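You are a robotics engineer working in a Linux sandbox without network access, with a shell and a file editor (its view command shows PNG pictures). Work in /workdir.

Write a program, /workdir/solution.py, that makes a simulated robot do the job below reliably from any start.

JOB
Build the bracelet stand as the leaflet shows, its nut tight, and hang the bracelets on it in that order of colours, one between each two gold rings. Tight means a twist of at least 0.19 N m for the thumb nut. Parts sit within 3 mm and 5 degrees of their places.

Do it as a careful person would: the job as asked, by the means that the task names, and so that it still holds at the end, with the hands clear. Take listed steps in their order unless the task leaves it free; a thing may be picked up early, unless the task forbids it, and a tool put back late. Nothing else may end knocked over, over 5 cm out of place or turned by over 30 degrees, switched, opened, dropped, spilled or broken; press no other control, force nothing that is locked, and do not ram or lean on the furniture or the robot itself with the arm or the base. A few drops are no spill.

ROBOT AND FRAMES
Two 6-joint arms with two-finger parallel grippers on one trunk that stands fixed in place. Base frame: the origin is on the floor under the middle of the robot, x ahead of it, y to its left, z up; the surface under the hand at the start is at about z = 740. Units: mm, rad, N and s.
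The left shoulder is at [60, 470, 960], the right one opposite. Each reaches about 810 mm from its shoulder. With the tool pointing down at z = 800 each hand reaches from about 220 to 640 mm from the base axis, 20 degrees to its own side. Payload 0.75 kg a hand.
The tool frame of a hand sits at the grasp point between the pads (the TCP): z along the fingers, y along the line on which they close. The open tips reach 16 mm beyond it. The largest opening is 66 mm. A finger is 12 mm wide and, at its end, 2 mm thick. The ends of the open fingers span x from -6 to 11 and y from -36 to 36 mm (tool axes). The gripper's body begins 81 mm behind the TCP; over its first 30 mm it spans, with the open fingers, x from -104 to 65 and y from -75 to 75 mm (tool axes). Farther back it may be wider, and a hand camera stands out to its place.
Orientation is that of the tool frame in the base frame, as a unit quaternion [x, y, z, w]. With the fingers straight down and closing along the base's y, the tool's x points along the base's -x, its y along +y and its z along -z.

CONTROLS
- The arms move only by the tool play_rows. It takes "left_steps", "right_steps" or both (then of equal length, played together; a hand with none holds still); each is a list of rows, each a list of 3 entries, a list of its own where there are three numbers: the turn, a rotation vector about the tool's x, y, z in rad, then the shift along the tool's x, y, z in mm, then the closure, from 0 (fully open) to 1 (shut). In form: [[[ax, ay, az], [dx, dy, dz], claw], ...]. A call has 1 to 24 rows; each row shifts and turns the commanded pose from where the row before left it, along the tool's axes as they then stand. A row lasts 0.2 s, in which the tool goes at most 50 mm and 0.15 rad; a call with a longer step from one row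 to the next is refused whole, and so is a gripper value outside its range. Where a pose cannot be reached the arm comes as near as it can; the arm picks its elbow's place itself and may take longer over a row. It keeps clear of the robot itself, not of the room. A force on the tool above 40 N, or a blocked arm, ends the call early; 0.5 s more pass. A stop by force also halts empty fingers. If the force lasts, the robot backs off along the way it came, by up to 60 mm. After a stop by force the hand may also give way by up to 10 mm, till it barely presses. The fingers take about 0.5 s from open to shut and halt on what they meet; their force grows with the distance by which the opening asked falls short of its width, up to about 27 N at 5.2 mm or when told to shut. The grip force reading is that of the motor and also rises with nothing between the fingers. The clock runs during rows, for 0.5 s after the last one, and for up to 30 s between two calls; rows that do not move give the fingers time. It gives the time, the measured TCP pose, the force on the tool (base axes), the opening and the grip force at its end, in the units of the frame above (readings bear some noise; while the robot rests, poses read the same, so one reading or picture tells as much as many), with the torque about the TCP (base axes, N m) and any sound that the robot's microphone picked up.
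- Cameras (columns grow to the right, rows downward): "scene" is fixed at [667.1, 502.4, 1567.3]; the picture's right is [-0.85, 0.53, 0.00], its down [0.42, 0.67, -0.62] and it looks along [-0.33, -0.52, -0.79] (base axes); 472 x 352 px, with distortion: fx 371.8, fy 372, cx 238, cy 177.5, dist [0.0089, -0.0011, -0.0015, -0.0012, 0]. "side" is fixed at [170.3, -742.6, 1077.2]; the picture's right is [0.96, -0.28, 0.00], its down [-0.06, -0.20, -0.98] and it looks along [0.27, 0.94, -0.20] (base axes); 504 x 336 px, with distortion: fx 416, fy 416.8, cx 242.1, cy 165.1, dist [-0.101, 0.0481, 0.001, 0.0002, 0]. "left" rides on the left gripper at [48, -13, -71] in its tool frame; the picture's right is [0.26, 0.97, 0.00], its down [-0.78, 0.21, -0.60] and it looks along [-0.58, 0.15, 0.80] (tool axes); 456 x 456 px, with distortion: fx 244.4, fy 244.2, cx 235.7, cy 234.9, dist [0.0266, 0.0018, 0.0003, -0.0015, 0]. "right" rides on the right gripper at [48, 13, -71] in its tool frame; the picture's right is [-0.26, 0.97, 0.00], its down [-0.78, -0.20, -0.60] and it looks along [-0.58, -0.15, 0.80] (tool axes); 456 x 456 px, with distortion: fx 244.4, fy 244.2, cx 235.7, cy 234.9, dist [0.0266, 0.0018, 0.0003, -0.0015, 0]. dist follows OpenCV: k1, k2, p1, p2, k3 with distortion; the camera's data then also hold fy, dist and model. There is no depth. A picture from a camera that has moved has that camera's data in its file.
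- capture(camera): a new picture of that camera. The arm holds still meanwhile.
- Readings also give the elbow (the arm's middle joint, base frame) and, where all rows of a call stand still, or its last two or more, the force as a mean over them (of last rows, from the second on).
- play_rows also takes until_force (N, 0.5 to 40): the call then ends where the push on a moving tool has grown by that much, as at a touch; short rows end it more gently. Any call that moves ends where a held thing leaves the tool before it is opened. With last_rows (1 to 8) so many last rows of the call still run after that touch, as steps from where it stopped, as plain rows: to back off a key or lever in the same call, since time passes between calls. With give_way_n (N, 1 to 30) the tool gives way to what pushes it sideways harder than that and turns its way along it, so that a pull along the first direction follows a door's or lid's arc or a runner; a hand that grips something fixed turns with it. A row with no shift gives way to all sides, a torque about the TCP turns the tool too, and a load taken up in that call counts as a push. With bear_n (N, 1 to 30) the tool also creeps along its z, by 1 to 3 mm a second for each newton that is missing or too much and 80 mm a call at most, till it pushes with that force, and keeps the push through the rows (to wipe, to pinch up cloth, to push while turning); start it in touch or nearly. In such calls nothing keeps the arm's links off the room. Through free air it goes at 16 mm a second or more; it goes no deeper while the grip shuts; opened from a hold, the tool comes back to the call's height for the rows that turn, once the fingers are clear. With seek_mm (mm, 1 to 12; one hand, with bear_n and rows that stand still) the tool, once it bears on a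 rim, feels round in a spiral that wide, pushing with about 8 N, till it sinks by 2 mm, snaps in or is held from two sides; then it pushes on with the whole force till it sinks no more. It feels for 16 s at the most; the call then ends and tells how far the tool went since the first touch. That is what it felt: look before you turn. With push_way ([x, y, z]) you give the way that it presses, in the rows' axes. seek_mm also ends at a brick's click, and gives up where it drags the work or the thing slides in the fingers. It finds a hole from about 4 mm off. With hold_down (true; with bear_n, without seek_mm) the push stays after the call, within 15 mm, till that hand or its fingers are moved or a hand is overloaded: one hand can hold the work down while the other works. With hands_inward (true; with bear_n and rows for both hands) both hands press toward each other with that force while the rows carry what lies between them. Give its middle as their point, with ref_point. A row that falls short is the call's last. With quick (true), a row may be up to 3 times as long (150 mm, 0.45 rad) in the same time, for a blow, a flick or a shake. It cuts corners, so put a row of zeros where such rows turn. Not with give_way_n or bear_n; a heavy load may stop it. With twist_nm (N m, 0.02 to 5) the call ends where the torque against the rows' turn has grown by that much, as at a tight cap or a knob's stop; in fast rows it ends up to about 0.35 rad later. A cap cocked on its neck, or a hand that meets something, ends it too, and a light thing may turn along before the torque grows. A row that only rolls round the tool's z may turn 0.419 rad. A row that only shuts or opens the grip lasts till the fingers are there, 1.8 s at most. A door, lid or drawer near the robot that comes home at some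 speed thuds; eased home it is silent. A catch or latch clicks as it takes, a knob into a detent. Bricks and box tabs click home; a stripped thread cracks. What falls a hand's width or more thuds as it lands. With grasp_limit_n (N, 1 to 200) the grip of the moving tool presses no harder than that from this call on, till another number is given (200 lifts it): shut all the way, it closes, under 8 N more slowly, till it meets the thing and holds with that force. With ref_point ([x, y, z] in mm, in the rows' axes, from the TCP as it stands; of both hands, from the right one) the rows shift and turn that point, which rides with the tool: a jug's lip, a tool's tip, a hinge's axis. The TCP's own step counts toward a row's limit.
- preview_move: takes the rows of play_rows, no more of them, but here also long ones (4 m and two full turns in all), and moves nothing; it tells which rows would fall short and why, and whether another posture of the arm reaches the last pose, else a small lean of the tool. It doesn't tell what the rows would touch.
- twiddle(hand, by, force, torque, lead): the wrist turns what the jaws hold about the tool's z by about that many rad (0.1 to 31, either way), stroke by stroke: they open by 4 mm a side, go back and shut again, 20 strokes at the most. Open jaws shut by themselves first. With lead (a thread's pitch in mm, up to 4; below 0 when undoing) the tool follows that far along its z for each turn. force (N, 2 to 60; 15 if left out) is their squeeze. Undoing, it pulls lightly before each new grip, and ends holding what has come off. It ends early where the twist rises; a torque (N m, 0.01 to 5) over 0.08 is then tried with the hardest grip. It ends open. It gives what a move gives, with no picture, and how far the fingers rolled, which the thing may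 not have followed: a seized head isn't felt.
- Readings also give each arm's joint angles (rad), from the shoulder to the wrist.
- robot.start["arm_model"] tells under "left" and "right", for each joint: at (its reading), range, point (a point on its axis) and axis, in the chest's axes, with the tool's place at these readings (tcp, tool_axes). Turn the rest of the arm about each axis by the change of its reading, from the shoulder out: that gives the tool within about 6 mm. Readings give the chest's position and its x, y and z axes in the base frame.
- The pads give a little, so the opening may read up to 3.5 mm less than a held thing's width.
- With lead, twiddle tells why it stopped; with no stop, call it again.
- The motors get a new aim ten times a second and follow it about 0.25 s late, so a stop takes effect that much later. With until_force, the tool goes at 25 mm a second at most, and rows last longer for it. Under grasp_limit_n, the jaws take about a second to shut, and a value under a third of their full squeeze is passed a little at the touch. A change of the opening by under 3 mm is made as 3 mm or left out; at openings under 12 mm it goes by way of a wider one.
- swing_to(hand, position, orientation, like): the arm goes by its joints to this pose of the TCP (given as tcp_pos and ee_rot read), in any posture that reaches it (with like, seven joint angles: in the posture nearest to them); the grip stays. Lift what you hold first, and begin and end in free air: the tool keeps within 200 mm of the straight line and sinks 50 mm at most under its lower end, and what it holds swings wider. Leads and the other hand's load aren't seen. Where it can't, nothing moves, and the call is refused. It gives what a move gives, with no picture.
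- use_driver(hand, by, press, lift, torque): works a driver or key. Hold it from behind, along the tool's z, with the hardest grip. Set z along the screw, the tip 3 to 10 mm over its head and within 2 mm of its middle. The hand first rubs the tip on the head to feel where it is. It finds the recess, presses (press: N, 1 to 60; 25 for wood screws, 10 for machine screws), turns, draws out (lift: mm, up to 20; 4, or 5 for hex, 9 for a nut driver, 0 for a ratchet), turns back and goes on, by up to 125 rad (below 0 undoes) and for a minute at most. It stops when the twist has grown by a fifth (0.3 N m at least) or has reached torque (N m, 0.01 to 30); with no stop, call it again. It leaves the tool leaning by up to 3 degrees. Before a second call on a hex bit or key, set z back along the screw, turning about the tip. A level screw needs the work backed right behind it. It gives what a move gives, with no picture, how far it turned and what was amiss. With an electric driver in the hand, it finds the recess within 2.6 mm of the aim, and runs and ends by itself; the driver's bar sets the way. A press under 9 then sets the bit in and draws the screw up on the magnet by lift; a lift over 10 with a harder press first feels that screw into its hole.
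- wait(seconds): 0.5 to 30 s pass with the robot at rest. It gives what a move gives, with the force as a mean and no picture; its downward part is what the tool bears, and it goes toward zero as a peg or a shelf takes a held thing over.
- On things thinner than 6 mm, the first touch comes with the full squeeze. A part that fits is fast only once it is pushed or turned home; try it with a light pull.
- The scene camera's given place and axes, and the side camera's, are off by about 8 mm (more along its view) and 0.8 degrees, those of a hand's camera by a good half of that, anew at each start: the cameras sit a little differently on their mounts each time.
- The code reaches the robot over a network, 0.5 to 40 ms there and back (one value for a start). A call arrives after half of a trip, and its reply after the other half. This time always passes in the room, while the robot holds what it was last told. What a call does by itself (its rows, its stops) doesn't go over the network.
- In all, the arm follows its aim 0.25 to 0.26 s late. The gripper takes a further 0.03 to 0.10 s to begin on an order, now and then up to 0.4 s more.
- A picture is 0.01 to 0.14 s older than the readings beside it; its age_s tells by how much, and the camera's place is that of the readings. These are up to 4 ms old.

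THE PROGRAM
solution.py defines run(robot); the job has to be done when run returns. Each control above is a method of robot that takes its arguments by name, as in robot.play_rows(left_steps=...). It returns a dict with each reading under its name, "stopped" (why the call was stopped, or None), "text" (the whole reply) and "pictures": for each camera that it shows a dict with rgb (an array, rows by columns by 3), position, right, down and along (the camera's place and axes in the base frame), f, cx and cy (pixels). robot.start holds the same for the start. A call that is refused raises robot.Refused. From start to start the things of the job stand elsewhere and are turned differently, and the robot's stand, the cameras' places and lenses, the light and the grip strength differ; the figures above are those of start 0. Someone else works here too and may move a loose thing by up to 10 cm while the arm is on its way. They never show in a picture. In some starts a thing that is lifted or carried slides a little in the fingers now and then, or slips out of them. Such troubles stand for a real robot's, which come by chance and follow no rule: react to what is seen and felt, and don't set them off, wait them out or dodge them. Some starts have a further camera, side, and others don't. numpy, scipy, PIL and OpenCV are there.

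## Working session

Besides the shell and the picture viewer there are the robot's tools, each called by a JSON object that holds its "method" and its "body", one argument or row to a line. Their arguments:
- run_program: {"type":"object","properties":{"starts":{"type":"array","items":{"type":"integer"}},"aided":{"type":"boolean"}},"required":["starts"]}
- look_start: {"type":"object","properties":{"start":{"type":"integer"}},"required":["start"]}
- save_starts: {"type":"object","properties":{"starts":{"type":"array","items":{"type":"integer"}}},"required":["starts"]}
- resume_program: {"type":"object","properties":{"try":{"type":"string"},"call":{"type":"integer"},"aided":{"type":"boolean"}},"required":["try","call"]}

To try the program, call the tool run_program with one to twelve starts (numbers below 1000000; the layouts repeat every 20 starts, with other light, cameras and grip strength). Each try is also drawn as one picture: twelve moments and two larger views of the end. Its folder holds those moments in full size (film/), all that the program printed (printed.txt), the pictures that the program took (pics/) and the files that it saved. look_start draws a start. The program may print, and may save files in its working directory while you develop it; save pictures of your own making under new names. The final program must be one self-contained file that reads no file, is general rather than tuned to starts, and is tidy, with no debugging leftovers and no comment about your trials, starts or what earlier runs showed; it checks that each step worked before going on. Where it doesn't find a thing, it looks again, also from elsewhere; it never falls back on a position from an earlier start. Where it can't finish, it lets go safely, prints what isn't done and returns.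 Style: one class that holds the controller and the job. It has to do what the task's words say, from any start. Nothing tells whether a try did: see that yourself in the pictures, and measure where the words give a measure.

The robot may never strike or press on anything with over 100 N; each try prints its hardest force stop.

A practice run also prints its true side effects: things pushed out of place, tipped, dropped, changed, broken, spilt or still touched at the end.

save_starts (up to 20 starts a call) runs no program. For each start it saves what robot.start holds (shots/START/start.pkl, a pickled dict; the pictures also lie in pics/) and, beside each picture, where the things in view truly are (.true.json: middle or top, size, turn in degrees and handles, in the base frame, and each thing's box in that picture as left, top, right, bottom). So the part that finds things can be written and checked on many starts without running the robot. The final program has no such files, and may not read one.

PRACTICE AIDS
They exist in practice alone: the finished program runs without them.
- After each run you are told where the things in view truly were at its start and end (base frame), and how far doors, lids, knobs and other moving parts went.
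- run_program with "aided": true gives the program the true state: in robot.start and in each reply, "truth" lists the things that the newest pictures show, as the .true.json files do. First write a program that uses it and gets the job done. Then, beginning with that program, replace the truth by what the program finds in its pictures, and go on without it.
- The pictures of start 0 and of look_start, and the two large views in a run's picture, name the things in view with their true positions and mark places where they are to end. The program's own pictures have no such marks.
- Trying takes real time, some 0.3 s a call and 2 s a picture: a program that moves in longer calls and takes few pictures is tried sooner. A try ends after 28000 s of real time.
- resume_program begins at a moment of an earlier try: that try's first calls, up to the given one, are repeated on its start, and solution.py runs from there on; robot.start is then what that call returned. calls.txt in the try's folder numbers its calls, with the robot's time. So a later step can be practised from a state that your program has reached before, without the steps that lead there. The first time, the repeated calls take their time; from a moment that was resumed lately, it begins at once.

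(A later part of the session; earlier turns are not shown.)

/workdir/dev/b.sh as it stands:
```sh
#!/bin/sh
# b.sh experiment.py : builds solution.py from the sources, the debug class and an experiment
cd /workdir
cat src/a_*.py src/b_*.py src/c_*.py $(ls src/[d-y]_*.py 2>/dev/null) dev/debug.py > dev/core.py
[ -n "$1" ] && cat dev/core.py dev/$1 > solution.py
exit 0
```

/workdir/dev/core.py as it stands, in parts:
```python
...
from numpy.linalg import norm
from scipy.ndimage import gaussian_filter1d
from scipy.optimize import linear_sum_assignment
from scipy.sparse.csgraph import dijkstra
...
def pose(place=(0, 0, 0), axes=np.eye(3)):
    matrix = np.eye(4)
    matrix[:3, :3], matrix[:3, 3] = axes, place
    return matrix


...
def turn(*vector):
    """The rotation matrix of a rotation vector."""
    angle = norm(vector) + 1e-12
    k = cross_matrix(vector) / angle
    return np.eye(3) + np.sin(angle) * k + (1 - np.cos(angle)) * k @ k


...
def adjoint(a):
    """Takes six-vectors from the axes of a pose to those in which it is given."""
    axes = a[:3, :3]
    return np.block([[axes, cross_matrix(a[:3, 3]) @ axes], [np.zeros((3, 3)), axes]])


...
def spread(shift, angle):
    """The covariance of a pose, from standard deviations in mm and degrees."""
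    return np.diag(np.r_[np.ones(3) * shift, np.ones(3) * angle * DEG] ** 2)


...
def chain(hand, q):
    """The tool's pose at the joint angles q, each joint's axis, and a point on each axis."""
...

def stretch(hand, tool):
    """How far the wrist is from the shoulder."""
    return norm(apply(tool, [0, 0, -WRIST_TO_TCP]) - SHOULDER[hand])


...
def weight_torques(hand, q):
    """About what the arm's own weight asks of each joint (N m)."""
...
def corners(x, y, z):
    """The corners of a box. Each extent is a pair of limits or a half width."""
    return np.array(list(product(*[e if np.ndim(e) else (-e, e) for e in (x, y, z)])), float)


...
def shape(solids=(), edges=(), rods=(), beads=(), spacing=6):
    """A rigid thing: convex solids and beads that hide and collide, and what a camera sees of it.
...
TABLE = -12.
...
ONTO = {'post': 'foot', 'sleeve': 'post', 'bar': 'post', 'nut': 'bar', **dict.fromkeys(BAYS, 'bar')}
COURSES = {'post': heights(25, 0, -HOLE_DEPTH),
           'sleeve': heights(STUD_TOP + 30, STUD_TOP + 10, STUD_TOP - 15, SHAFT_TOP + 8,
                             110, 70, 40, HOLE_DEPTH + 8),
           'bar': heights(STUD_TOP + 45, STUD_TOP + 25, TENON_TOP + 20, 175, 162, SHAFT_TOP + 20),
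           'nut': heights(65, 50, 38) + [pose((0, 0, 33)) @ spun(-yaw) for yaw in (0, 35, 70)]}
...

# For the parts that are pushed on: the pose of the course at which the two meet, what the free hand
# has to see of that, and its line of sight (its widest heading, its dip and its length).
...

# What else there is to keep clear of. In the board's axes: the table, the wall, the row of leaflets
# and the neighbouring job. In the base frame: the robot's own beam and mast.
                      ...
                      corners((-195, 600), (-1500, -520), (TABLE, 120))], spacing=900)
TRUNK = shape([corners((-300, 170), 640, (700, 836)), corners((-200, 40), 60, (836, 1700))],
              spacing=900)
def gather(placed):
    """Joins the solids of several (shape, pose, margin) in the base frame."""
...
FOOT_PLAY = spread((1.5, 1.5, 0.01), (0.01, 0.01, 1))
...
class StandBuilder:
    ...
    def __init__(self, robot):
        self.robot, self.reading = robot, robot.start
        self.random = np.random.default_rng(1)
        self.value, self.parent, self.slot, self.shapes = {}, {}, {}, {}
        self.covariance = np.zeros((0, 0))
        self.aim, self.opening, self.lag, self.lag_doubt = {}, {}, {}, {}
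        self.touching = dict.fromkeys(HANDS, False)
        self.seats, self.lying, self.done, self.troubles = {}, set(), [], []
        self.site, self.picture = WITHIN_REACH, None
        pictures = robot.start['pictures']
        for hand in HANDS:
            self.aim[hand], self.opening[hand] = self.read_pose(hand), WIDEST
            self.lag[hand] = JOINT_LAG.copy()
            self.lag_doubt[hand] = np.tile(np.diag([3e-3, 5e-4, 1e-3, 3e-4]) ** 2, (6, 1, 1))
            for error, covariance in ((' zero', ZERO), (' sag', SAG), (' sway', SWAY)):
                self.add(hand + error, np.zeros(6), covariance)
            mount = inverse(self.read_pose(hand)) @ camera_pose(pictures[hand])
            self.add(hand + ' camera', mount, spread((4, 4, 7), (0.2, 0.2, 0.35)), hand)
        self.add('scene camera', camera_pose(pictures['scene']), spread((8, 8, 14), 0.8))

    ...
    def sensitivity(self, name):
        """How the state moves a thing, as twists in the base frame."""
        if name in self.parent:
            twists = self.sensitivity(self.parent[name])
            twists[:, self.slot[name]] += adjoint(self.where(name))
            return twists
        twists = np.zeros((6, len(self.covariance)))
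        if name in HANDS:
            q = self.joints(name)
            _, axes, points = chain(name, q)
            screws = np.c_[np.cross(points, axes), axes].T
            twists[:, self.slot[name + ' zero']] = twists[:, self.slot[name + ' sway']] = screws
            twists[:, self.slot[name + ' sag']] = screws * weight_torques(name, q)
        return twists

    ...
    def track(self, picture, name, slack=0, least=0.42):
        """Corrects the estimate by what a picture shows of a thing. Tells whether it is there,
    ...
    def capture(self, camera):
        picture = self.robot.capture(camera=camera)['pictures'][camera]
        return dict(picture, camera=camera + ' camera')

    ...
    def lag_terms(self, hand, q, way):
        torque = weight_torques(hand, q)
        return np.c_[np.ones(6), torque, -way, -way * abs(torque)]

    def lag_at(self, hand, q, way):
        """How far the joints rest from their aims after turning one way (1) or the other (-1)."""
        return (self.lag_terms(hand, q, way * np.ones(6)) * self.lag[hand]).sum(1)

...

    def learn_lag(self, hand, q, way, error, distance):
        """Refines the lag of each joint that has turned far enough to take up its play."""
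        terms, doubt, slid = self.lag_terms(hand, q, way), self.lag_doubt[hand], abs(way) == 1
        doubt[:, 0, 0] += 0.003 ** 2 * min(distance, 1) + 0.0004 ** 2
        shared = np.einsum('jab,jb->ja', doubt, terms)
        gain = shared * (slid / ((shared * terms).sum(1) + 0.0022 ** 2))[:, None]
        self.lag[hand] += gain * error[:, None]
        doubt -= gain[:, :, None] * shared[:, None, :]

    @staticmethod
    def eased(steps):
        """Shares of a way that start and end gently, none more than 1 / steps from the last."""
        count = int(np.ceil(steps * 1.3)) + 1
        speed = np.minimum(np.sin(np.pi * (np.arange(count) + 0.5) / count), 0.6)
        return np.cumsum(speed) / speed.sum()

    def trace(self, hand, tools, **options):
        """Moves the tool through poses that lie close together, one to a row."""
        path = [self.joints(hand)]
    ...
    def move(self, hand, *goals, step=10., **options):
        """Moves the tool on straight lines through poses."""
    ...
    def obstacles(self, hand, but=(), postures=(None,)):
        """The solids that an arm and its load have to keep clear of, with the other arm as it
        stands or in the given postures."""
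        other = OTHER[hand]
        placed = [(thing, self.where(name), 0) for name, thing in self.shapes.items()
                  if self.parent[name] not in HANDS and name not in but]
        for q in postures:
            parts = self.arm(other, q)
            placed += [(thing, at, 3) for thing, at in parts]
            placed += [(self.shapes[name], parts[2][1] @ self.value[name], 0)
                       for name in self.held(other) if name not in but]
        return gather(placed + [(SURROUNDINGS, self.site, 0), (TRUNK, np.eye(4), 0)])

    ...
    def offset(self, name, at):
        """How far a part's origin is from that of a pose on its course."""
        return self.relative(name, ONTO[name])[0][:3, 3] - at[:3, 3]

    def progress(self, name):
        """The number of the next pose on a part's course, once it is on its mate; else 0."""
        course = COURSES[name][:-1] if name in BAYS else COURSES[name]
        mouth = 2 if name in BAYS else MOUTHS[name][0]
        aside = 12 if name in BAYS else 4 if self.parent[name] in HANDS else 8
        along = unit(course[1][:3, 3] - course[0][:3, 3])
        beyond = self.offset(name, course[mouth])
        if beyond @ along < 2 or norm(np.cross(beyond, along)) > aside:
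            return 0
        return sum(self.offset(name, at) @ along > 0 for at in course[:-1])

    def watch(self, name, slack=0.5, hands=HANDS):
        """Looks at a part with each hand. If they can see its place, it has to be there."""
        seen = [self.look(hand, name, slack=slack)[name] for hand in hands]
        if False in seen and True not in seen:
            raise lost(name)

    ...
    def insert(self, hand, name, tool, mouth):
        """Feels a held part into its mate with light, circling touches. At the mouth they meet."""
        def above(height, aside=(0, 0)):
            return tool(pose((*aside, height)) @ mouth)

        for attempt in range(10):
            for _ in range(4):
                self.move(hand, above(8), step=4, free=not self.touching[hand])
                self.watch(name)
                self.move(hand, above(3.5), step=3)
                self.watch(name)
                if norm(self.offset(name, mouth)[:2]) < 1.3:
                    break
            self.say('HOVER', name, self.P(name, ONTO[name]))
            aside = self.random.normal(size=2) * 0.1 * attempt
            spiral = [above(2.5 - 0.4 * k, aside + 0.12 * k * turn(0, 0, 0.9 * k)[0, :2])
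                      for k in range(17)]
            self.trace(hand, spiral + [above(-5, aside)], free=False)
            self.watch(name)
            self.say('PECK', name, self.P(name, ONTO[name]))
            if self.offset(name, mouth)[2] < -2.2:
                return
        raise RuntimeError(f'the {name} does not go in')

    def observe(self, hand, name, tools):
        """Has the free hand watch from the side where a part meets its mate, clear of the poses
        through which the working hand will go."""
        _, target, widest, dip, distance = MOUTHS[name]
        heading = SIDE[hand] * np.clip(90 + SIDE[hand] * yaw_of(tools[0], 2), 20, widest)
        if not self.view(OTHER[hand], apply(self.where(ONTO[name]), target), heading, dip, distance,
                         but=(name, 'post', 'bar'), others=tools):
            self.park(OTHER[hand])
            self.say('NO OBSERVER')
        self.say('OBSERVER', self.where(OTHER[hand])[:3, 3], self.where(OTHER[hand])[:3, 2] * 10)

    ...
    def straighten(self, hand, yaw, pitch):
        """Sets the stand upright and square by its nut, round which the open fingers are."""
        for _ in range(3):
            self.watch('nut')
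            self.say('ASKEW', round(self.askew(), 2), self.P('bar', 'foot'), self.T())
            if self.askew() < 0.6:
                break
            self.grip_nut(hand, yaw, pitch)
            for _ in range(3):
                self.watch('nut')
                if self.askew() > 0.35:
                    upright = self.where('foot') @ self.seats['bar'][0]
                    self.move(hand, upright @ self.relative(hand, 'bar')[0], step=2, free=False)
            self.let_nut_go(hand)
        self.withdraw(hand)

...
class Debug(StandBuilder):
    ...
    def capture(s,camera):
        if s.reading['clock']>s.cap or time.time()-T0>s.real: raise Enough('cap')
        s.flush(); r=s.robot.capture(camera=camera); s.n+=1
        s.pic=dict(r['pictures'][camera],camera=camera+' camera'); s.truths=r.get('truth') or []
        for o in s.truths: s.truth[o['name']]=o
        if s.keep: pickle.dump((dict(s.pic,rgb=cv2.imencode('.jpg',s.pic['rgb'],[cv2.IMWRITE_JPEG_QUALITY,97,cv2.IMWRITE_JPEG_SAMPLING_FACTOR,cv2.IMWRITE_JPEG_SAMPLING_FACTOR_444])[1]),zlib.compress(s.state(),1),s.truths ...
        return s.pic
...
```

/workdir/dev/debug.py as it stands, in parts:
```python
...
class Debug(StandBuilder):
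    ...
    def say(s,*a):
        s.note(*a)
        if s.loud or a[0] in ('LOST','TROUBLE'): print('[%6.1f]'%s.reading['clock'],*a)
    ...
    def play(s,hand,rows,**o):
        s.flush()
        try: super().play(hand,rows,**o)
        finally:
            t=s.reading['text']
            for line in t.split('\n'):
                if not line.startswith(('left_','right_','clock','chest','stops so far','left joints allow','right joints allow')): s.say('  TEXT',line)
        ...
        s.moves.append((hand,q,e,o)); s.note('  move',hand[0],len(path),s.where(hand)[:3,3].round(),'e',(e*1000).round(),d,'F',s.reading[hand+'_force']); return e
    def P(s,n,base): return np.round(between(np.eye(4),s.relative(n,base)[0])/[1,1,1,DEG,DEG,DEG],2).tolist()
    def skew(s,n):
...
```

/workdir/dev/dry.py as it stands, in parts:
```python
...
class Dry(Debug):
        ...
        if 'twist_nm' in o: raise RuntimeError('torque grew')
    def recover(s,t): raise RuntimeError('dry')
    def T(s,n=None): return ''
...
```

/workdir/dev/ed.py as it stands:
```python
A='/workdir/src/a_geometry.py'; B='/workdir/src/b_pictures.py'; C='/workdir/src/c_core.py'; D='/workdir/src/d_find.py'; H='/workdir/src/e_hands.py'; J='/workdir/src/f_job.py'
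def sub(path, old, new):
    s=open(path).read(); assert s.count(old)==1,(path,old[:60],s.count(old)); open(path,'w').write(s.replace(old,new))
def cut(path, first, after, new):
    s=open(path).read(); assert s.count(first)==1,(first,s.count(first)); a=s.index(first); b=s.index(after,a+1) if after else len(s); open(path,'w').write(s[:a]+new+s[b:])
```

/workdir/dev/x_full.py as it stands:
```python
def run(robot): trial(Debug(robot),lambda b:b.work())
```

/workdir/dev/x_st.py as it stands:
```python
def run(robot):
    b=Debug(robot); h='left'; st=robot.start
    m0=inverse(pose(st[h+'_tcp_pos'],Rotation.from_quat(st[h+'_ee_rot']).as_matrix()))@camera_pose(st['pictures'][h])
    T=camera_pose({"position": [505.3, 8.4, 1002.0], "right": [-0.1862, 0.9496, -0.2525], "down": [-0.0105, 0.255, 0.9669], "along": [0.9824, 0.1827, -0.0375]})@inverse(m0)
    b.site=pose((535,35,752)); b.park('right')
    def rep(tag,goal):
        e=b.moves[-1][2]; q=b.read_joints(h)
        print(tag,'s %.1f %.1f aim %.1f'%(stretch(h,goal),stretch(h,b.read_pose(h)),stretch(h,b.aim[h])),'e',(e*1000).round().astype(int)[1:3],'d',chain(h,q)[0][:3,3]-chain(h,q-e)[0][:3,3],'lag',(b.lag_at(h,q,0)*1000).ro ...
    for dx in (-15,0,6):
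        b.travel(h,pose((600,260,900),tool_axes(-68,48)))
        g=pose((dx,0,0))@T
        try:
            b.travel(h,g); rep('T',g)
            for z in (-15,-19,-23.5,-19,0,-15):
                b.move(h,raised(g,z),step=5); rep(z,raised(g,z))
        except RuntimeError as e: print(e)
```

```bash
cd /workdir && cat > /tmp/e.py <<'E'
exec(open('/workdir/dev/ed.py').read())
sub(A,"from scipy.ndimage import gaussian_filter1d\n","from scipy.linalg import block_diag\nfrom scipy.ndimage import gaussian_filter1d\n")
sub(A,'''def stretch(hand, tool):''','''def screws(hand, q):
    """The twist in the base frame that each joint gives, as columns."""
    _, axes, points = chain(hand, q)
    return np.c_[np.cross(points, axes), axes].T


def stretch(hand, tool):''')
sub(C,'''            _, axes, points = chain(name, q)
            screws = np.c_[np.cross(points, axes), axes].T
            twists[:, self.slot[name + ' zero']] = twists[:, self.slot[name + ' sway']] = screws
            twists[:, self.slot[name + ' sag']] = screws * weight_torques(name, q)
''','''            each = screws(name, q)
            twists[:, self.slot[name + ' zero']] = twists[:, self.slot[name + ' sway']] = each
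            twists[:, self.slot[name + ' sag']] = each * weight_torques(name, q)
''')
sub(C,"np.tile(np.diag([3e-3, 5e-4, 1e-3, 3e-4]) ** 2, (6, 1, 1))","np.diag([3e-3, 5e-4, 1e-3, 3e-4] * 6) ** 2")
cut(C,"    def learn_lag(","    @staticmethod\n    def eased",'''    def learn_lag(self, hand, q, way, error, distance):
        """Refines the lag of each joint that has turned far enough to take up its play.

        The tool's aim scatters a little, which turns the joints of a straight arm a lot."""
        doubt, slid = self.lag_doubt[hand], abs(way) == 1
        doubt[::4, ::4] += np.eye(6) * (0.003 ** 2 * min(distance, 1) + 0.0004 ** 2)
        rows = block_diag(*self.lag_terms(hand, q, way))[slid]
        levers = np.linalg.solve(screws(hand, q), adjoint(chain(hand, q)[0]))[slid]
        noise = levers @ spread(0.7, 0.1) @ levers.T + np.eye(len(rows)) * 0.002 ** 2
        gain = doubt @ rows.T @ np.linalg.inv(rows @ doubt @ rows.T + noise)
        self.lag[hand] += (gain @ error[slid]).reshape(6, 4)
        doubt -= gain @ rows @ doubt

''')
sub(A,'''# For the parts that are pushed on:''','''# How far beyond the mouth of its mate a part has to be seen to count as being on it.
ENTERED = {**dict.fromkeys(COURSES, 2), 'post': 4, 'sleeve': 4, 'bar': 4}

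# For the parts that are pushed on:''')
sub(H,"if beyond @ along < 2 or","if beyond @ along < ENTERED[name] or")
cut(J,"        for attempt in range(10):","    def observe(",'''        def enters(height, free):
            """Moves the part to a height unless it is in already. Tells whether it is in."""
            if not self.progress(name):
                self.move(hand, above(height), step=3, free=free)
                self.watch(name)
            return self.progress(name)

        for attempt in range(10):
            for _ in range(4):
                if enters(8, not self.touching[hand]) or enters(3.5, True):
                    self.say('CAUGHT', name, self.P(name, ONTO[name]))
                    return
                if norm(self.offset(name, mouth)[:2]) < 1.3:
                    break
            self.say('HOVER', name, self.P(name, ONTO[name]))
            aside = self.random.normal(size=2) * 0.1 * attempt
            spiral = [above(2.5 - 0.4 * k, aside + 0.12 * k * turn(0, 0, 0.9 * k)[0, :2])
                      for k in range(17)]
            self.trace(hand, spiral + [above(-5, aside)], free=False)
            self.watch(name)
            self.say('PECK', name, self.P(name, ONTO[name]))
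            if self.offset(name, mouth)[2] < -1.3 and enters(-5 - ENTERED[name], False):
                return
            self.say('NOT IN', name, self.P(name, ONTO[name]))
        raise RuntimeError(f'the {name} does not go in')

''')
sub('/workdir/dev/debug.py',"    def P(s,n,base):","""    def learn_lag(s,hand,q,way,error,distance):
        pickle.dump((hand,q,way,error,distance,s.lag_at(hand,q,way)),open('lags.pkl','ab')); super().learn_lag(hand,q,way,error,distance)
    def P(s,n,base):""")
E
python /tmp/e.py && sh dev/b.sh x_st.py && cat runs/062*/printed.txt | head -30
```

```text
T s 590.9 590.4 aim 591.7 e [-7  1] d [2.2 2.7 5.1] lag [12.  6.] [17.  7.]
-15 s 587.0 588.3 aim 586.9 e [ 14 -17] d [ 1.3  1.  -3.7] lag [19. -2.] [17. 10.]
-19 s 586.1 585.3 aim 585.1 e [-2  5] d [ 0.1  0.3 -1.4] lag [18. -0.] [16. 10.]
-23.5 s 585.0 584.6 aim 584.2 e [-2  2] d [-0.9 -1.6  1.7] lag [18.  0.] [16. 10.]
-19 s 586.1 586.8 aim 586.9 e [ -1 -13] d [ 1.3 -0.8  5.4] lag [18. -4.] [16.  7.]
0 s 590.9 591.4 aim 591.1 e [  5 -17] d [ 1.  -0.8  2.5] lag [19. -9.] [16.  6.]
-15 s 587.0 587.8 aim 585.9 e [  7 -14] d [ 0.4  0.1 -0.4] lag [ 22. -13.] [17.  7.]
T s 600.0 600.7 aim 600.3 e [  2 -18] d [1.8 2.3 4.3] lag [ 23. -13.] [17.  5.]
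-15 s 596.3 597.3 aim 595.3 e [  6 -19] d [ 0.9 -0.3  3.1] lag [ 26. -23.] [18.  7.]
-19 s 595.3 593.4 aim 593.6 e [-17  32] d [-1.   0.4  0.8] lag [ 20. -11.] [17.  6.]
-23.5 s 594.3 595.0 aim 593.9 e [  4 -12] d [ 0.3 -0.2  1.8] lag [ 21. -15.] [16.  5.]
-19 s 595.3 596.3 aim 594.8 e [  2 -20] d [ 0.7 -1.7  6. ] lag [ 21. -20.] [16.  3.]
0 s 600.0 600.3 aim 599.3 e [ 7 -9] d [-0.1 -0.1 -1.8] lag [ 24. -23.] [16.  3.]
-15 s 596.3 596.0 aim 594.9 e [ 2 -2] d [ 1.4  1.4 -0.6] lag [ 25. -24.] [16.  3.]
T s 603.7 603.0 aim 601.8 e [  9 -23] d [0.6 0.1 1.4] lag [ 29. -24.] [16.  2.]
-15 s 600.0 599.9 aim 598.8 e [-8 -2] d [-1.2 -0.5  6.6] lag [ 25. -25.] [15.  2.]
-19 s 599.1 597.1 aim 597.7 e [-6 33] d [-0.6  1.6 -7.8] lag [ 23. -14.] [16.  1.]
-23.5 s 598.1 598.4 aim 597.5 e [  3 -14] d [ 0.7 -0.3  3.2] lag [ 24. -18.] [16.  0.]
-19 s 599.1 598.5 aim 598.3 e [-1  5] d [ 0.8 -0.4 -0.5] lag [ 24. -17.] [16.  1.]
0 s 603.7 602.5 aim 601.4 e [  0 -19] d [0.  0.9 6.3] lag [ 23. -23.] [16.  0.]
-15 s 600.0 600.3 aim 599.0 e [11 -9] d [ 0.7  0.3 -4.4] lag [ 27. -26.] [15.  1.]
```

{"method": "run_program", "body": {
  "starts": [101],
  "aided": true
}}

```text
start 101: the program ran to its end; ended at 77 s after 31 calls; force stops 0; side effects: none; picture: runs/063_start101/film.png
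truly, at the start (base frame, mm): square post middle [638.0, -175.0, 846.0], turned -90.0 degrees; square sleeve middle [370.0, 42.0, 748.0], turned 132.0 degrees; velvet bar middle [430.0, 35.0, 780.0], turned -90.0 degrees; bead bracelet middle [527.0, 230.0, 792.0], turned -178.0 degrees; bead bracelet middle [527.0, -210.0, 792.0], turned -178.0 degrees; bead bracelet middle [527.0, -110.0, 792.0], turned -178.0 degrees; bead bracelet middle [527.0, 280.0, 792.0], turned -178.0 degrees; bead bracelet middle [527.0, 180.0, 792.0], turned -178.0 degrees; bead bracelet middle [527.0, -160.0, 792.0], turned -178.0 degrees; thumb nut middle [631.0, 245.0, 760.0], turned -30.0 degrees; bracelet board middle [535.0, 35.0, 761.0], turned -90.0 degrees; marble foot middle [595.0, 35.0, 765.0], turned -90.0 degrees
truly, at the end (base frame, mm): square post middle [638.0, -175.0, 846.0], turned -90.0 degrees; square sleeve middle [370.0, 42.0, 748.0], turned 132.0 degrees; velvet bar middle [430.0, 35.0, 780.0], turned -90.0 degrees; bead bracelet middle [527.0, 230.0, 792.0], turned -178.0 degrees; bead bracelet middle [527.0, -210.0, 792.0], turned -178.0 degrees; bead bracelet middle [527.0, -110.0, 792.0], turned -178.0 degrees; bead bracelet middle [527.0, 280.0, 792.0], turned -178.0 degrees; bead bracelet middle [527.0, 180.0, 792.0], turned -178.0 degrees; bead bracelet middle [527.0, -160.0, 792.0], turned -178.0 degrees; thumb nut middle [631.0, 245.0, 760.0], turned -30.0 degrees; marble foot middle [595.0, 35.0, 765.0], turned -90.0 degrees; bracelet board middle [535.0, 35.0, 761.0], turned -90.0 degrees; bracelet stand leaflet middle [825.0, -4.0, 873.0], turned -84.0 degrees
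T s 590.9 590.8 aim 591.4 e [-2 -6] d [1.9 2.  3.4] lag [15. -3.] [17.  7.]
-15 s 587.0 587.0 aim 586.3 e [ 4 -9] d [1.1 0.1 0.5] lag [15. -4.] [17.  7.]
-19 s 586.1 586.4 aim 585.3 e [ 5 -9] d [ 0.6 -0.3 -1.4] lag [16. -4.] [18.  7.]
-23.5 s 585.0 585.7 aim 584.2 e [  5 -12] d [ 0.4  0.1 -0.1] lag [16. -5.] [18.  6.]
-19 s 586.1 585.9 aim 585.7 e [-1 -2] d [ 0.6 -0.2  1.2] lag [16. -5.] [17.  6.]
0 s 590.9 592.3 aim 591.0 e [  5 -32] d [ 1.4 -0.9  7.7] lag [17. -7.] [17.  6.]
-15 s 587.0 586.2 aim 586.1 e [-3  9] d [ 0.5  0.5 -0.3] lag [17. -7.] [17.  6.]
T s 600.0 601.4 aim 600.2 e [ 16 -44] d [ 0.4 -0.3  4.1] lag [17. -3.] [18.  5.]
-15 s 596.3 597.8 aim 595.8 e [ 13 -31] d [ 0.4 -1.   1.3] lag [17. -5.] [18.  5.]
-19 s 595.3 595.5 aim 594.8 e [ 1 -7] d [-0.2 -0.7  1.3] lag [16. -5.] [18.  5.]
-23.5 s 594.3 595.8 aim 593.7 e [  3 -28] d [ 0.3 -1.8  7.6] lag [14. -8.] [18.  5.]
-19 s 595.3 595.7 aim 594.6 e [  1 -15] d [ 1.5 -0.8  4.9] lag [13. -9.] [17.  6.]
0 s 600.0 599.6 aim 599.9 e [ 7 -2] d [ 1.5  0.1 -3.2] lag [15. -9.] [17.  6.]
-15 s 596.3 596.1 aim 595.5 e [ 6 -7] d [ 1.   0.6 -1.7] lag [16. -9.] [17.  5.]
T s 603.7 603.9 aim 602.1 e [ 30 -70] d [ 1.  -1.2  3.4] lag [20. -3.] [17.  5.]
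-15 s 600.0 600.5 aim 599.6 e [  1 -11] d [-1.7 -1.5  2.5] lag [18. -3.] [17.  5.]
-19 s 599.1 598.8 aim 598.7 e [-4  2] d [0.6 1.1 2.2] lag [17. -4.] [17.  5.]
-23.5 s 598.1 598.5 aim 597.6 e [-2 -7] d [0.5 0.6 4.1] lag [17. -4.] [17.  5.]
-19 s 599.1 601.0 aim 599.1 e [ 20 -45] d [ 0.9 -1.   0.9] lag [18. -5.] [17.  5.]
0 s 603.7 602.7 aim 602.0 e [ 11 -32] d [ 0.1 -1.1  2.9] lag [17. -6.] [17.  5.]
-15 s 600.0 600.1 aim 599.5 e [  6 -11] d [1.3 0.5 0.5] lag [17. -7.] [17.  5.]
```

```bash
cd /workdir && cat > /tmp/e.py <<'E'
exec(open('/workdir/dev/ed.py').read())
cut(A,"# What else there is to keep clear of.","TRUNK = shape",'''# What else there is to keep clear of. In the board's axes: the table, the wall and the neighbouring
# job, then the row of leaflets from its front on. In the base frame: the robot's own beam and mast.
SURROUNDINGS = shape([corners((-195, 600), (-1500, 620), (TABLE - 60, TABLE)),
                      corners(900, (620, 700), (-300, 900)),
                      corners((-195, 600), (-1500, -520), (TABLE, 120))], spacing=900)
LEAFLETS = shape([np.vstack([corners((0, 205), (-1500, 310), (TABLE, TABLE)),
                             corners((55, 205), (-1500, 310), (260, 260))])], spacing=900)
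''')
sub(C,'''        return gather(placed + [(SURROUNDINGS, self.site, 0), (TRUNK, np.eye(4), 0)])''',
'''        depths = [self.value[name][0, 3] for name in self.shapes if self.parent[name] == 'board']
        placed.append((LEAFLETS, self.site @ pose((max(depths + [170]) + 25, 0, 0)), 0))
        return gather(placed + [(SURROUNDINGS, self.site, 0), (TRUNK, np.eye(4), 0)])''')
sub(C,'''        stands or in the given postures."""''','''        stands or in the given postures. The leaflets are behind the board and all that lies there."""''')
E
python /tmp/e.py; awk 'length>100' src/*.py | grep -v "self.say\|dbg"; ls runs/058_start96/film runs/058_start96 | head -40; cat runs/058_start96/printed.txt; sed -n 1,5p runs/058_start96/calls.txt
```

```text
        stands or in the given postures. The leaflets are behind the board and all that lies there."""
runs/058_start96:
calls.txt
film
film.png
pics
printed.txt
solution.py

runs/058_start96/film:
00_0s.png
01_43s.png
02_92s.png
03_140s.png
04_229s.png
05_322s.png
06_500s.png
07_702s.png
08_868s.png
09_1020s.png
10_1259s.png
11_1410s.png
1 0.2 s capture
2 7.5 s play_rows
3 9.0 s play_rows
4 9.0 s capture
5 14.7 s play_rows
```

```bash
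cd /workdir && cat > /tmp/e.py <<'E'
exec(open('/workdir/dev/ed.py').read())
sub(C,"The leaflets are behind the board and all that lies there.","The leaflets are behind the board and every loose part.")
E
python /tmp/e.py; python - <<'E'
import cv2,glob,numpy as np
fs=sorted(glob.glob('/workdir/runs/058_start96/film/*.png'))
ims=[cv2.imread(f) for f in fs]; print(ims[0].shape)
cv2.imwrite('/workdir/v/a.png',np.hstack([ims[0],ims[-1]]))
E
```

```text
(400, 640, 3)
```

View /workdir/v/a.png

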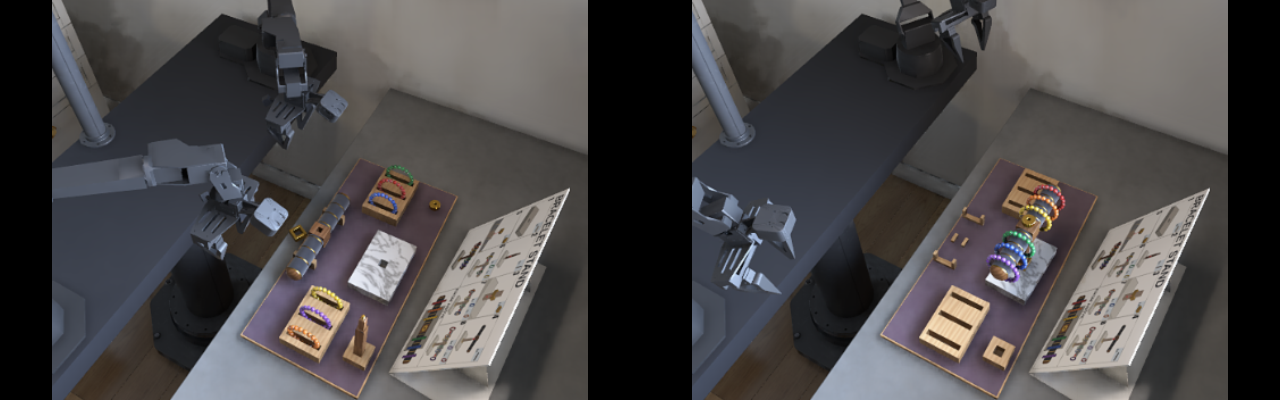

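```bash
cd /workdir && python - <<'E'
import cv2,glob,numpy as np
fs=sorted(glob.glob('/workdir/runs/058_start96/film/*.png'))
T=[]
for f in fs:
    im=cv2.resize(cv2.imread(f)[222:312,338:428],None,fx=3.5,fy=3.5,interpolation=cv2.INTER_CUBIC)
    for p in ((348,281),(385,300),(416,246),(381,229)):
        cv2.drawMarker(im,(int((p[0]-338)*3.5),int((p[1]-222)*3.5)),(0,255,0),0,8,1)
    cv2.putText(im,f.split('/')[-1],(4,14),0,0.5,(255,255,255)); T.append(im)
cv2.imwrite('/workdir/v/a.png',np.vstack([np.hstack(T[i:i+4]) for i in (0,4,8)]))
E
```

```text
(no output)
```

View /workdir/v/a.png

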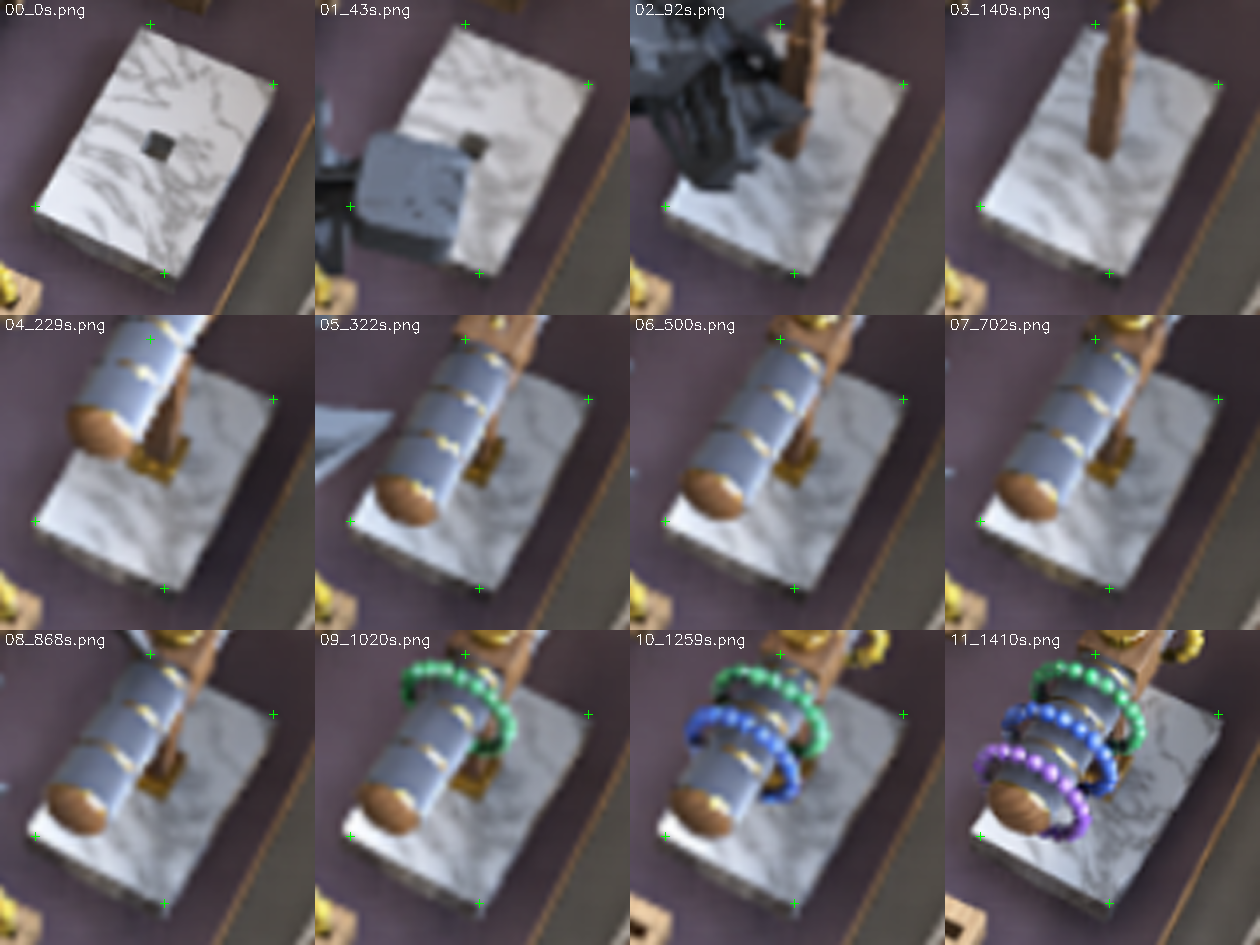

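```bash
cd /workdir && awk '$2>690 && $2<930' runs/058_start96/calls.txt | cut -c1-90 | awk '{printf "%s:%s:%s%s ", $1,$2,substr($4,1,1),(NF>4?"["$5" "$6" "$7" "$8" "$9" "$10" "$11" "$12" "$13"]":"")}'; echo; grep -h "stroke\|ASKEW\|STROKE" runs/059_start96/log.txt | cut -c1-170; grep -h "TEXT" runs/059_start96/log.txt | cut -c1-220 | sort -k3 | uniq -c -f3 | tail -8
```

```text
393:691.2:p 394:691.2:c 395:692.8:p 396:699.5:p 397:701.7:p 398:705.9:p 399:705.9:c 400:706.1:c 401:707.6:p 402:714.3:p 403:716.5:p 404:720.7:p 405:720.7:c 406:720.9:c 407:722.4:p 408:722.4:c 409:724.2:p 410:724.2:c 411:725.7:p 412:730.8:p 413:733.0:p 414:737.3:p 415:737.3:c 416:737.5:c 417:739.0:p 418:746.1:p 419:748.3:p 420:752.5:p 421:752.5:c 422:752.7:c 423:754.2:p 424:761.4:p 425:763.5:p 426:767.7:p 427:767.7:c 428:767.9:c 429:769.4:p 430:769.4:c 431:770.9:p 432:777.3:p 433:779.5:p 434:783.6:p 435:783.7:c 436:783.9:c 437:785.4:p 438:791.8:p 439:793.1:p 440:797.2:p 441:797.3:c 442:797.5:c 443:799.0:p 444:804.9:p 445:807.1:p 446:811.3:p 447:811.3:c 448:811.5:c 449:813.0:p 450:819.0:p 451:820.3:p 452:824.5:p 453:824.5:c 454:824.7:c 455:826.5:p 456:826.5:c 457:828.2:p 458:828.2:c 459:829.7:p 460:831.0:p 461:832.5:p 462:834.6:p 463:836.0:p 464:836.0:c 465:836.2:c 466:838.0:p 467:838.0:c 468:839.7:p 469:839.7:c 470:841.2:p 471:842.6:p 472:843.9:p 473:846.1:p 474:846.1:c 475:846.4:c 476:848.8:p 477:848.9:c 478:849.1:c 479:851.0:p 480:851.0:c 481:852.8:p 482:852.8:c 483:854.4:p 484:855.8:p 485:855.8:c 486:856.1:c 487:860.6:p 488:860.6:c 489:860.9:c 490:863.2:p 491:863.3:c 492:863.5:c 493:865.8:p 494:867.6:p 495:867.6:c 496:867.9:c 497:869.6:p 498:869.6:c 499:869.9:c 500:871.4:p 501:871.5:c 502:873.0:p 503:873.0:c 504:873.3:c 505:875.8:p 506:875.8:c 507:876.0:c 508:878.7:p 509:878.8:c 510:879.0:c 511:881.3:p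 512:883.5:p 513:883.5:c 514:883.7:c 515:885.2:p 516:885.3:c 517:885.5:c 518:887.0:p 519:887.1:c 520:888.6:p 521:888.6:c 522:890.4:p 523:890.4:c 524:890.7:c 525:893.4:p 526:893.4:c 527:893.6:c 528:896.1:p 529:896.1:c 530:896.3:c 531:898.6:p 532:900.0:p 533:902.7:p 534:908.8:p 535:909.7:p 536:911.1:p 537:916.7:p 538:918.9:p 539:918.9:c 540:921.7:p 541:921.7:c 542:924.8:p 543:924.8:c 544:926.3:p 545:926.3:c 
[ 494.2] STROKE left 5 -85 56
[ 532.7] stroke False 0 33.51 -0.46 -0.1 ('true', [105.0, -92.0, -92.0, -90.0])
[ 547.6] stroke False 0 33.3 -0.87 -0.11 ('true', [17.0, -92.0, -92.0, -90.0])
[ 564.0] stroke False 0 33.04 -0.39 -0.11 ('true', [-73.0, -91.0, -91.0, -90.0])
[ 578.9] stroke False 0 32.71 -0.78 -0.12 ('true', [-159.0, -92.0, -92.0, -90.0])
[ 593.9] stroke False 0 32.46 -0.38 -0.12 ('true', [111.0, -91.0, -91.0, -90.0])
[ 609.5] stroke False 0 32.24 -0.51 -0.12 ('true', [23.0, -91.0, -92.0, -90.0])
[ 625.1] stroke False 0 32.0 -0.5 -0.13 ('true', [-66.0, -91.0, -92.0, -90.0])
[ 639.9] stroke False 0 31.77 -0.73 -0.13 ('true', [-156.0, -92.0, -92.0, -90.0])
[ 655.5] stroke False 0 31.55 -0.68 -0.14 ('true', [115.0, -92.0, -92.0, -90.0])
[ 670.5] stroke False 0 31.32 -0.19 -0.14 ('true', [25.0, -91.0, -91.0, -90.0])
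[ 685.7] stroke False 0 31.1 -0.6 -0.14 ('true', [-63.0, -92.0, -92.0, -90.0])
[ 703.9] stroke False 0 30.85 -0.23 -0.14 ('true', [-153.0, -91.0, -91.0, -90.0])
[ 723.7] stroke False 0 30.67 -0.55 -0.14 ('true', [118.0, -92.0, -92.0, -90.0])
[ 739.7] stroke False 0 30.49 -0.77 -0.15 ('true', [28.0, -92.0, -92.0, -90.0])
[ 757.7] stroke False 0 30.32 -0.82 -0.15 ('true', [-61.0, -92.0, -92.0, -90.0])
[ 773.9] stroke False 0 29.89 -0.72 -0.16 ('true', [-152.0, -92.0, -92.0, -90.0])
[ 791.5] stroke False 0 29.61 -0.79 -0.16 ('true', [120.0, -92.0, -92.0, -90.0])
[ 806.8] stroke False 0 29.41 -0.79 -0.17 ('true', [28.0, -92.0, -92.0, -90.0])
[ 827.7] stroke False 0 28.75 -0.59 -0.17 ('true', [-62.0, -92.0, -92.0, -90.0])
[ 847.0] stroke False 0 28.42 -0.38 -0.18 ('true', [-152.0, -91.0, -92.0, -90.0])
[ 864.2] stroke False 1 28.32 -0.79 -0.18 ('true', [120.0, -92.0, -92.0, -90.0])
[ 877.4] stroke False 2 28.14 -1.05 -0.19 ('true', [61.0, -92.0, -92.0, -90.0])
[ 890.6] stroke False 3 28.03 -0.99 -0.19 ('true', [1.0, -92.0, -92.0, -90.0])
[ 905.3] stroke False 4 27.91 -0.89 -0.2 ('true', [-61.0, -92.0, -92.0, -90.0])
[ 918.8] stroke False 5 27.81 -1.11 -0.2 ('true', [-121.0, -92.0, -92.0, -90.0])
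[ 931.2] stroke False 6 27.8 -1.12 -0.21 ('true', [-179.0, -92.0, -92.0, -90.0])
[ 942.0] stroke True 7 27.8 0.16 -0.2 ('true', [153.0, -90.0, -90.0, -90.0])
[ 959.3] stroke False 8 27.7 -0.49 -0.21 ('true', [151.0, -91.0, -91.0, -90.0])
[ 970.2] stroke True 9 27.76 -1.29 -0.22 ('true', [143.0, -93.0, -93.0, -91.0])
[ 970.2] ASKEW 1.55 [0.12, 0.25, 134.97, -0.06, 0.11, -2.52] ('true', [144.0, -92.0, -92.0, -91.0])
[ 980.1] ASKEW 0.37 [0.54, 0.62, 134.81, -0.12, 0.32, 0.21] ('true', [147.0, -90.0, -89.0, -91.0])
      1 [ 940.7]   TEXT stopped in row 10 (left hand): the torque grew by the amount asked; the commanded pose is now the measured one
      1 [ 968.0]   TEXT stopped in row 4 (left hand): the torque grew by the amount asked; the commanded pose is now the measured one
```

```bash
cd /workdir && for r in runs/057_start*; do echo -n "$(basename $r) "; grep -h "STROKE" $r/log.txt | cut -c10-40 | tr '\n' ' '; grep -h " stroke " $r/log.txt | sed 's/^\[ *[0-9.]*\] stroke //' | awk '$2>0{printf "%s/%s/%s ", substr($1,1,1),$3,$5}'; echo; done; cat dev/rp.py
```

```text
057_start73 STROKE left 25 -90 50 F/28.09/0.01 F/27.93/0.01 T/27.86/0.01 T/27.8/0.01 
057_start75 STROKE left 25 -90 50 F/28.0/-0.02 F/27.84/-0.02 F/27.92/-0.02 F/28.0/-0.02 T/27.95/-0.02 F/27.99/-0.02 F/27.91/-0.02 T/27.91/-0.03 
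057_start78 STROKE left 40 -75 50 F/28.16/-0.07 F/28.04/-0.07 F/27.87/-0.07 F/27.87/-0.07 T/27.9/-0.07 T/27.89/-0.07 
057_start79 STROKE left 25 -90 50 F/28.11/-0.04 F/28.01/-0.04 F/27.93/-0.04 F/27.78/-0.04 F/27.76/-0.04 F/27.83/-0.04 T/27.81/-0.04 T/27.79/-0.04 
057_start80 STROKE left 25 -90 50 F/28.13/0.06 F/27.88/0.06 T/27.85/0.06 F/27.85/0.06 F/27.86/0.06 F/27.82/0.06 T/27.77/0.06 
057_start81 STROKE left 10 -85 56 F/28.27/0.26 F/28.0/0.26 F/27.91/0.26 F/27.93/0.26 F/27.82/0.26 F/27.72/0.26 F/27.85/0.26 T/27.63/0.25 F/27.66/0.25 F/27.81/0.25 T/27.7/0.25 
057_start82 STROKE left 25 -90 50 F/28.22/0.04 F/27.94/0.04 F/27.9/0.04 T/27.85/0.04 T/27.76/0.03 
057_start83 STROKE left 25 -90 50 F/27.77/0.01 F/27.93/0.01 F/27.87/0.01 F/27.7/0.01 F/27.92/0.01 T/27.83/0.01 F/27.81/0.01 F/27.78/0.01 T/27.67/0.01 
057_start84 STROKE left 25 -90 50 F/28.28/-0.06 F/28.02/-0.06 T/27.8/-0.06 T/27.87/-0.06 
057_start85 STROKE left 5 -85 56 F/28.3/-0.02 F/28.09/-0.02 F/27.53/-0.02 F/27.87/-0.02 F/27.95/-0.02 T/27.84/-0.02 F/27.76/-0.02 F/27.83/-0.02 F/27.89/-0.02 F/27.89/-0.02 F/27.9/-0.02 F/27.9/-0.02 T/27.81/-0.02 
057_start86 STROKE left 40 -75 50 F/28.12/0.05 F/27.94/0.05 F/27.79/0.05 T/27.67/0.05 F/27.93/0.05 T/27.85/0.05 
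057_start87 STROKE left 30 -85 50 STROKE left 30 -85 50 STROKE left 30 -85 50 F/28.21/-0.07 F/28.03/-0.07 T/27.85/-0.07 T/27.9/-0.07 
from core import *
import json,sys
from PIL import Image
def load(run,f):
    j=json.load(open('/workdir/runs/%s/pics/%s.json'%(run,f))); j['rgb']=np.array(Image.open('/workdir/runs/%s/pics/%s.png'%(run,f)).convert('RGB')); return j
def feed(b,st,run,f,calls=1):
    h=f.split('_')[1]; pic=load(run,f)
    m0=inverse(pose(st[h+'_tcp_pos'],Rotation.from_quat(st[h+'_ee_rot']).as_matrix()))@camera_pose(st['pictures'][h])
    q=joint_angles(h,camera_pose(pic)@inverse(m0)); before=b.read_joints(h)
    b.reading[h+'_joint angles']=np.insert(q*JOINT_SIGNS[h],2,0)
    if calls:
        kept=0.95*np.exp(-norm(q-before)/0.5); b.fade(h+' sway',kept,None,SWAY); b.loosen(h+' zero',SWAY*(1-kept**2)*.02)
        for name,seat in b.seats.items(): b.fade(name,0.8**calls,*seat)
    b.capture=lambda c:dict(pic,camera=h+' camera'); b.fits=[]; return h
if __name__=='__main__':
  st=pickle.load(open('/workdir/runs/059_start101/start.pkl','rb'))
  for seed in range(4):
    b,pic=restore('/workdir/runs/059_start101/p106.pkl'); b.random=np.random.default_rng(seed); b.flush=lambda:0; ims=[]
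    for f,slack,calls in (('290_left',3,1),('294_left',3,3),('297_left',3,0),('298_right',3,2),('300_left',.5,1),('301_right',.5,0),('303_left',.5,1),('304_right',.5,0)):
        h=feed(b,st,'058_start101',f,calls); b.look(h,'nut',slack=slack)
        print(f,b.P('nut','bar')[:3],b.P('nut','left')[:3],b.P('bar','foot')[:3],' '.join('%s:%.2f/%d/%.0f'%(n,f.share,f.count,getattr(f,'surprise',0)) for n,f in b.fits if f))
        ims.append(cv2.resize(overlay(b,b.picture,b.fits),(456,456),interpolation=cv2.INTER_AREA))
    print()
    cv2.imwrite('/workdir/v/a%d.png'%seed,np.vstack([np.hstack(ims[:4]),np.hstack(ims[4:])])[...,::-1])
```

```bash
cd /workdir && python -c "
import cv2
im=cv2.imread('runs/058_start91/film.png'); print(im.shape)
h=im.shape[0]; cv2.imwrite('v/a.png',im[int(h*0.55):])"
```

```text
(1000, 1280, 3)
```

View /workdir/v/a.png

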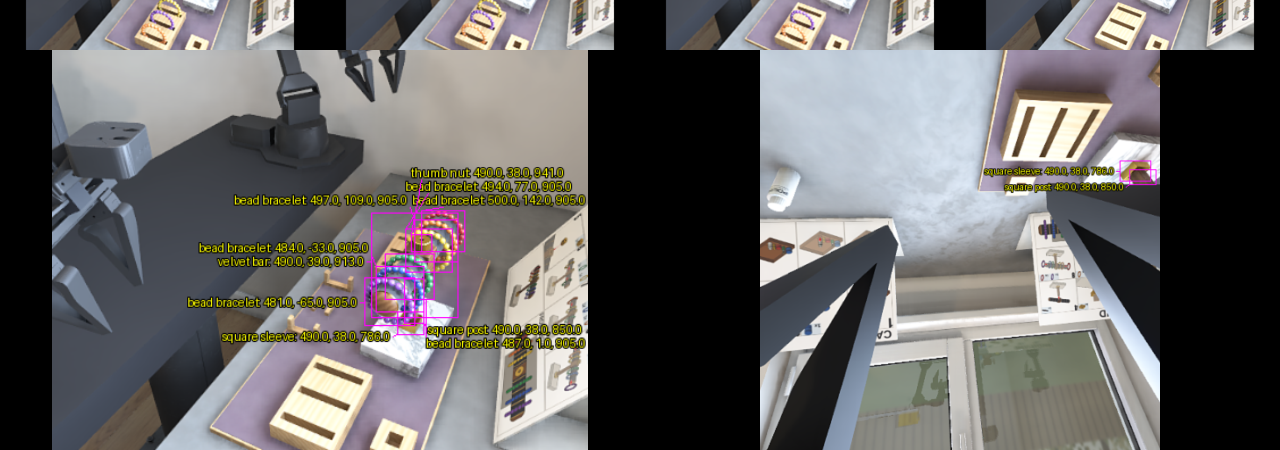

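```bash
cd /workdir && cat > /tmp/e.py <<'E'
exec(open('/workdir/dev/ed.py').read())
sub(J,'''        """Sets the stand upright and square by its nut, round which the open fingers are."""
        for _ in range(3):
''','''        """Sets the stand upright and square on its foot, which the twist may have turned a little.
        It is led by its nut, round which the open fingers are."""
        for _ in range(3):
            self.track(self.capture('scene'), 'foot', 4 * FOOT_PLAY, 0.5)
            self.say('FOOT', self.P('foot', 'board'))
''')
E
python /tmp/e.py; rm -rf runs/058_start*/pics runs/059_start9[126]/p*.pkl runs/059_start9[126]/pics runs/059_start101/pics runs/059_start101/p[0-9]*.pkl; sh dev/b.sh x_full.py; du -sh runs; cd v && timeout 500 python ../dev/dry.py 1 12 2>&1 | tail -30
```

```text
660M	runs
Stopped: dry. Not done: screwing the nut tight, hanging the green bracelet, hanging the yellow bracelet, hanging the blue bracelet, hanging the orange bracelet, hanging the purple bracelet, hanging the red bracelet, looking the stand over.
  rows 1044 cpu 15
start 12 [435.  35. 752.]
     PICK post right 11.6 [ 0.   8.8 -4.7] [103.0, -210.0, 2.0, 0.0, 0.0, 0.0]
     TURN post right 14.4 width 17
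     PICK sleeve left 8.7 [-0.7 -7.9 -6.2] [-131.0, 188.0, 8.0, -0.0, -0.0, -95.0]
     TURN sleeve left 13.9 width 31
     PICK bar left 9.5 [ 5.3  0.  -8.5] [-105.0, 0.0, 28.0, 0.0, 0.0, 0.0]
     TURN bar left 13.9 width 39
     PICK nut left 12.6 [-2.4 -7.  -6.7] [85.0, 228.0, 8.0, 0.0, 0.0, 146.0]
     TURN nut left 15.1 width 25
     STROKE left 25 -90 50
Mishap: 'types.SimpleNamespace' object has no attribute 'capture'.
     TROUBLE nut 'types.SimpleNamespace' object has no attribute 'capture' ['tighten:2092', 'straighten:2105', 'capture:2310']
Mishap: dry.
     TROUBLE nut dry ['recover:35']
Mishap: dry.
     TROUBLE nut dry ['recover:35']
Mishap: dry.
     TROUBLE nut dry ['recover:35']
Mishap: dry.
     TROUBLE nut dry ['recover:35']
Mishap: dry.
     TROUBLE nut dry ['recover:35']
Mishap: dry.
     TROUBLE nut dry ['recover:35']
Mishap: dry.
     TROUBLE nut dry ['recover:35']
Stopped: dry. Not done: screwing the nut tight, hanging the green bracelet, hanging the yellow bracelet, hanging the blue bracelet, hanging the orange bracelet, hanging the purple bracelet, hanging the red bracelet, looking the stand over.
  rows 951 cpu 22
```

```bash
cd /workdir && grep -n "def look\|def recover" dev/dry.py && sed -i 's/^    def recover(/    def capture(s,c): pass\n    def track(s,*a): pass\n    def recover(/' dev/dry.py && cd v && timeout 500 python ../dev/dry.py 1 2>&1 | tail -4
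```

```text
25:    def look(s,hand,*names,slack=1): s.picture=None; return {n:True for n in names}
35:    def recover(s,t): raise RuntimeError('dry')
     TURN purple right 11.9 width 8.6
     PICK red left 13.2 [ 8.9  0.  -4.5] [-8.0, 195.0, 40.0, 0.0, 9.0, 0.0]
     TURN red left 11.8 width 8.6
  rows 2291 cpu 32
```

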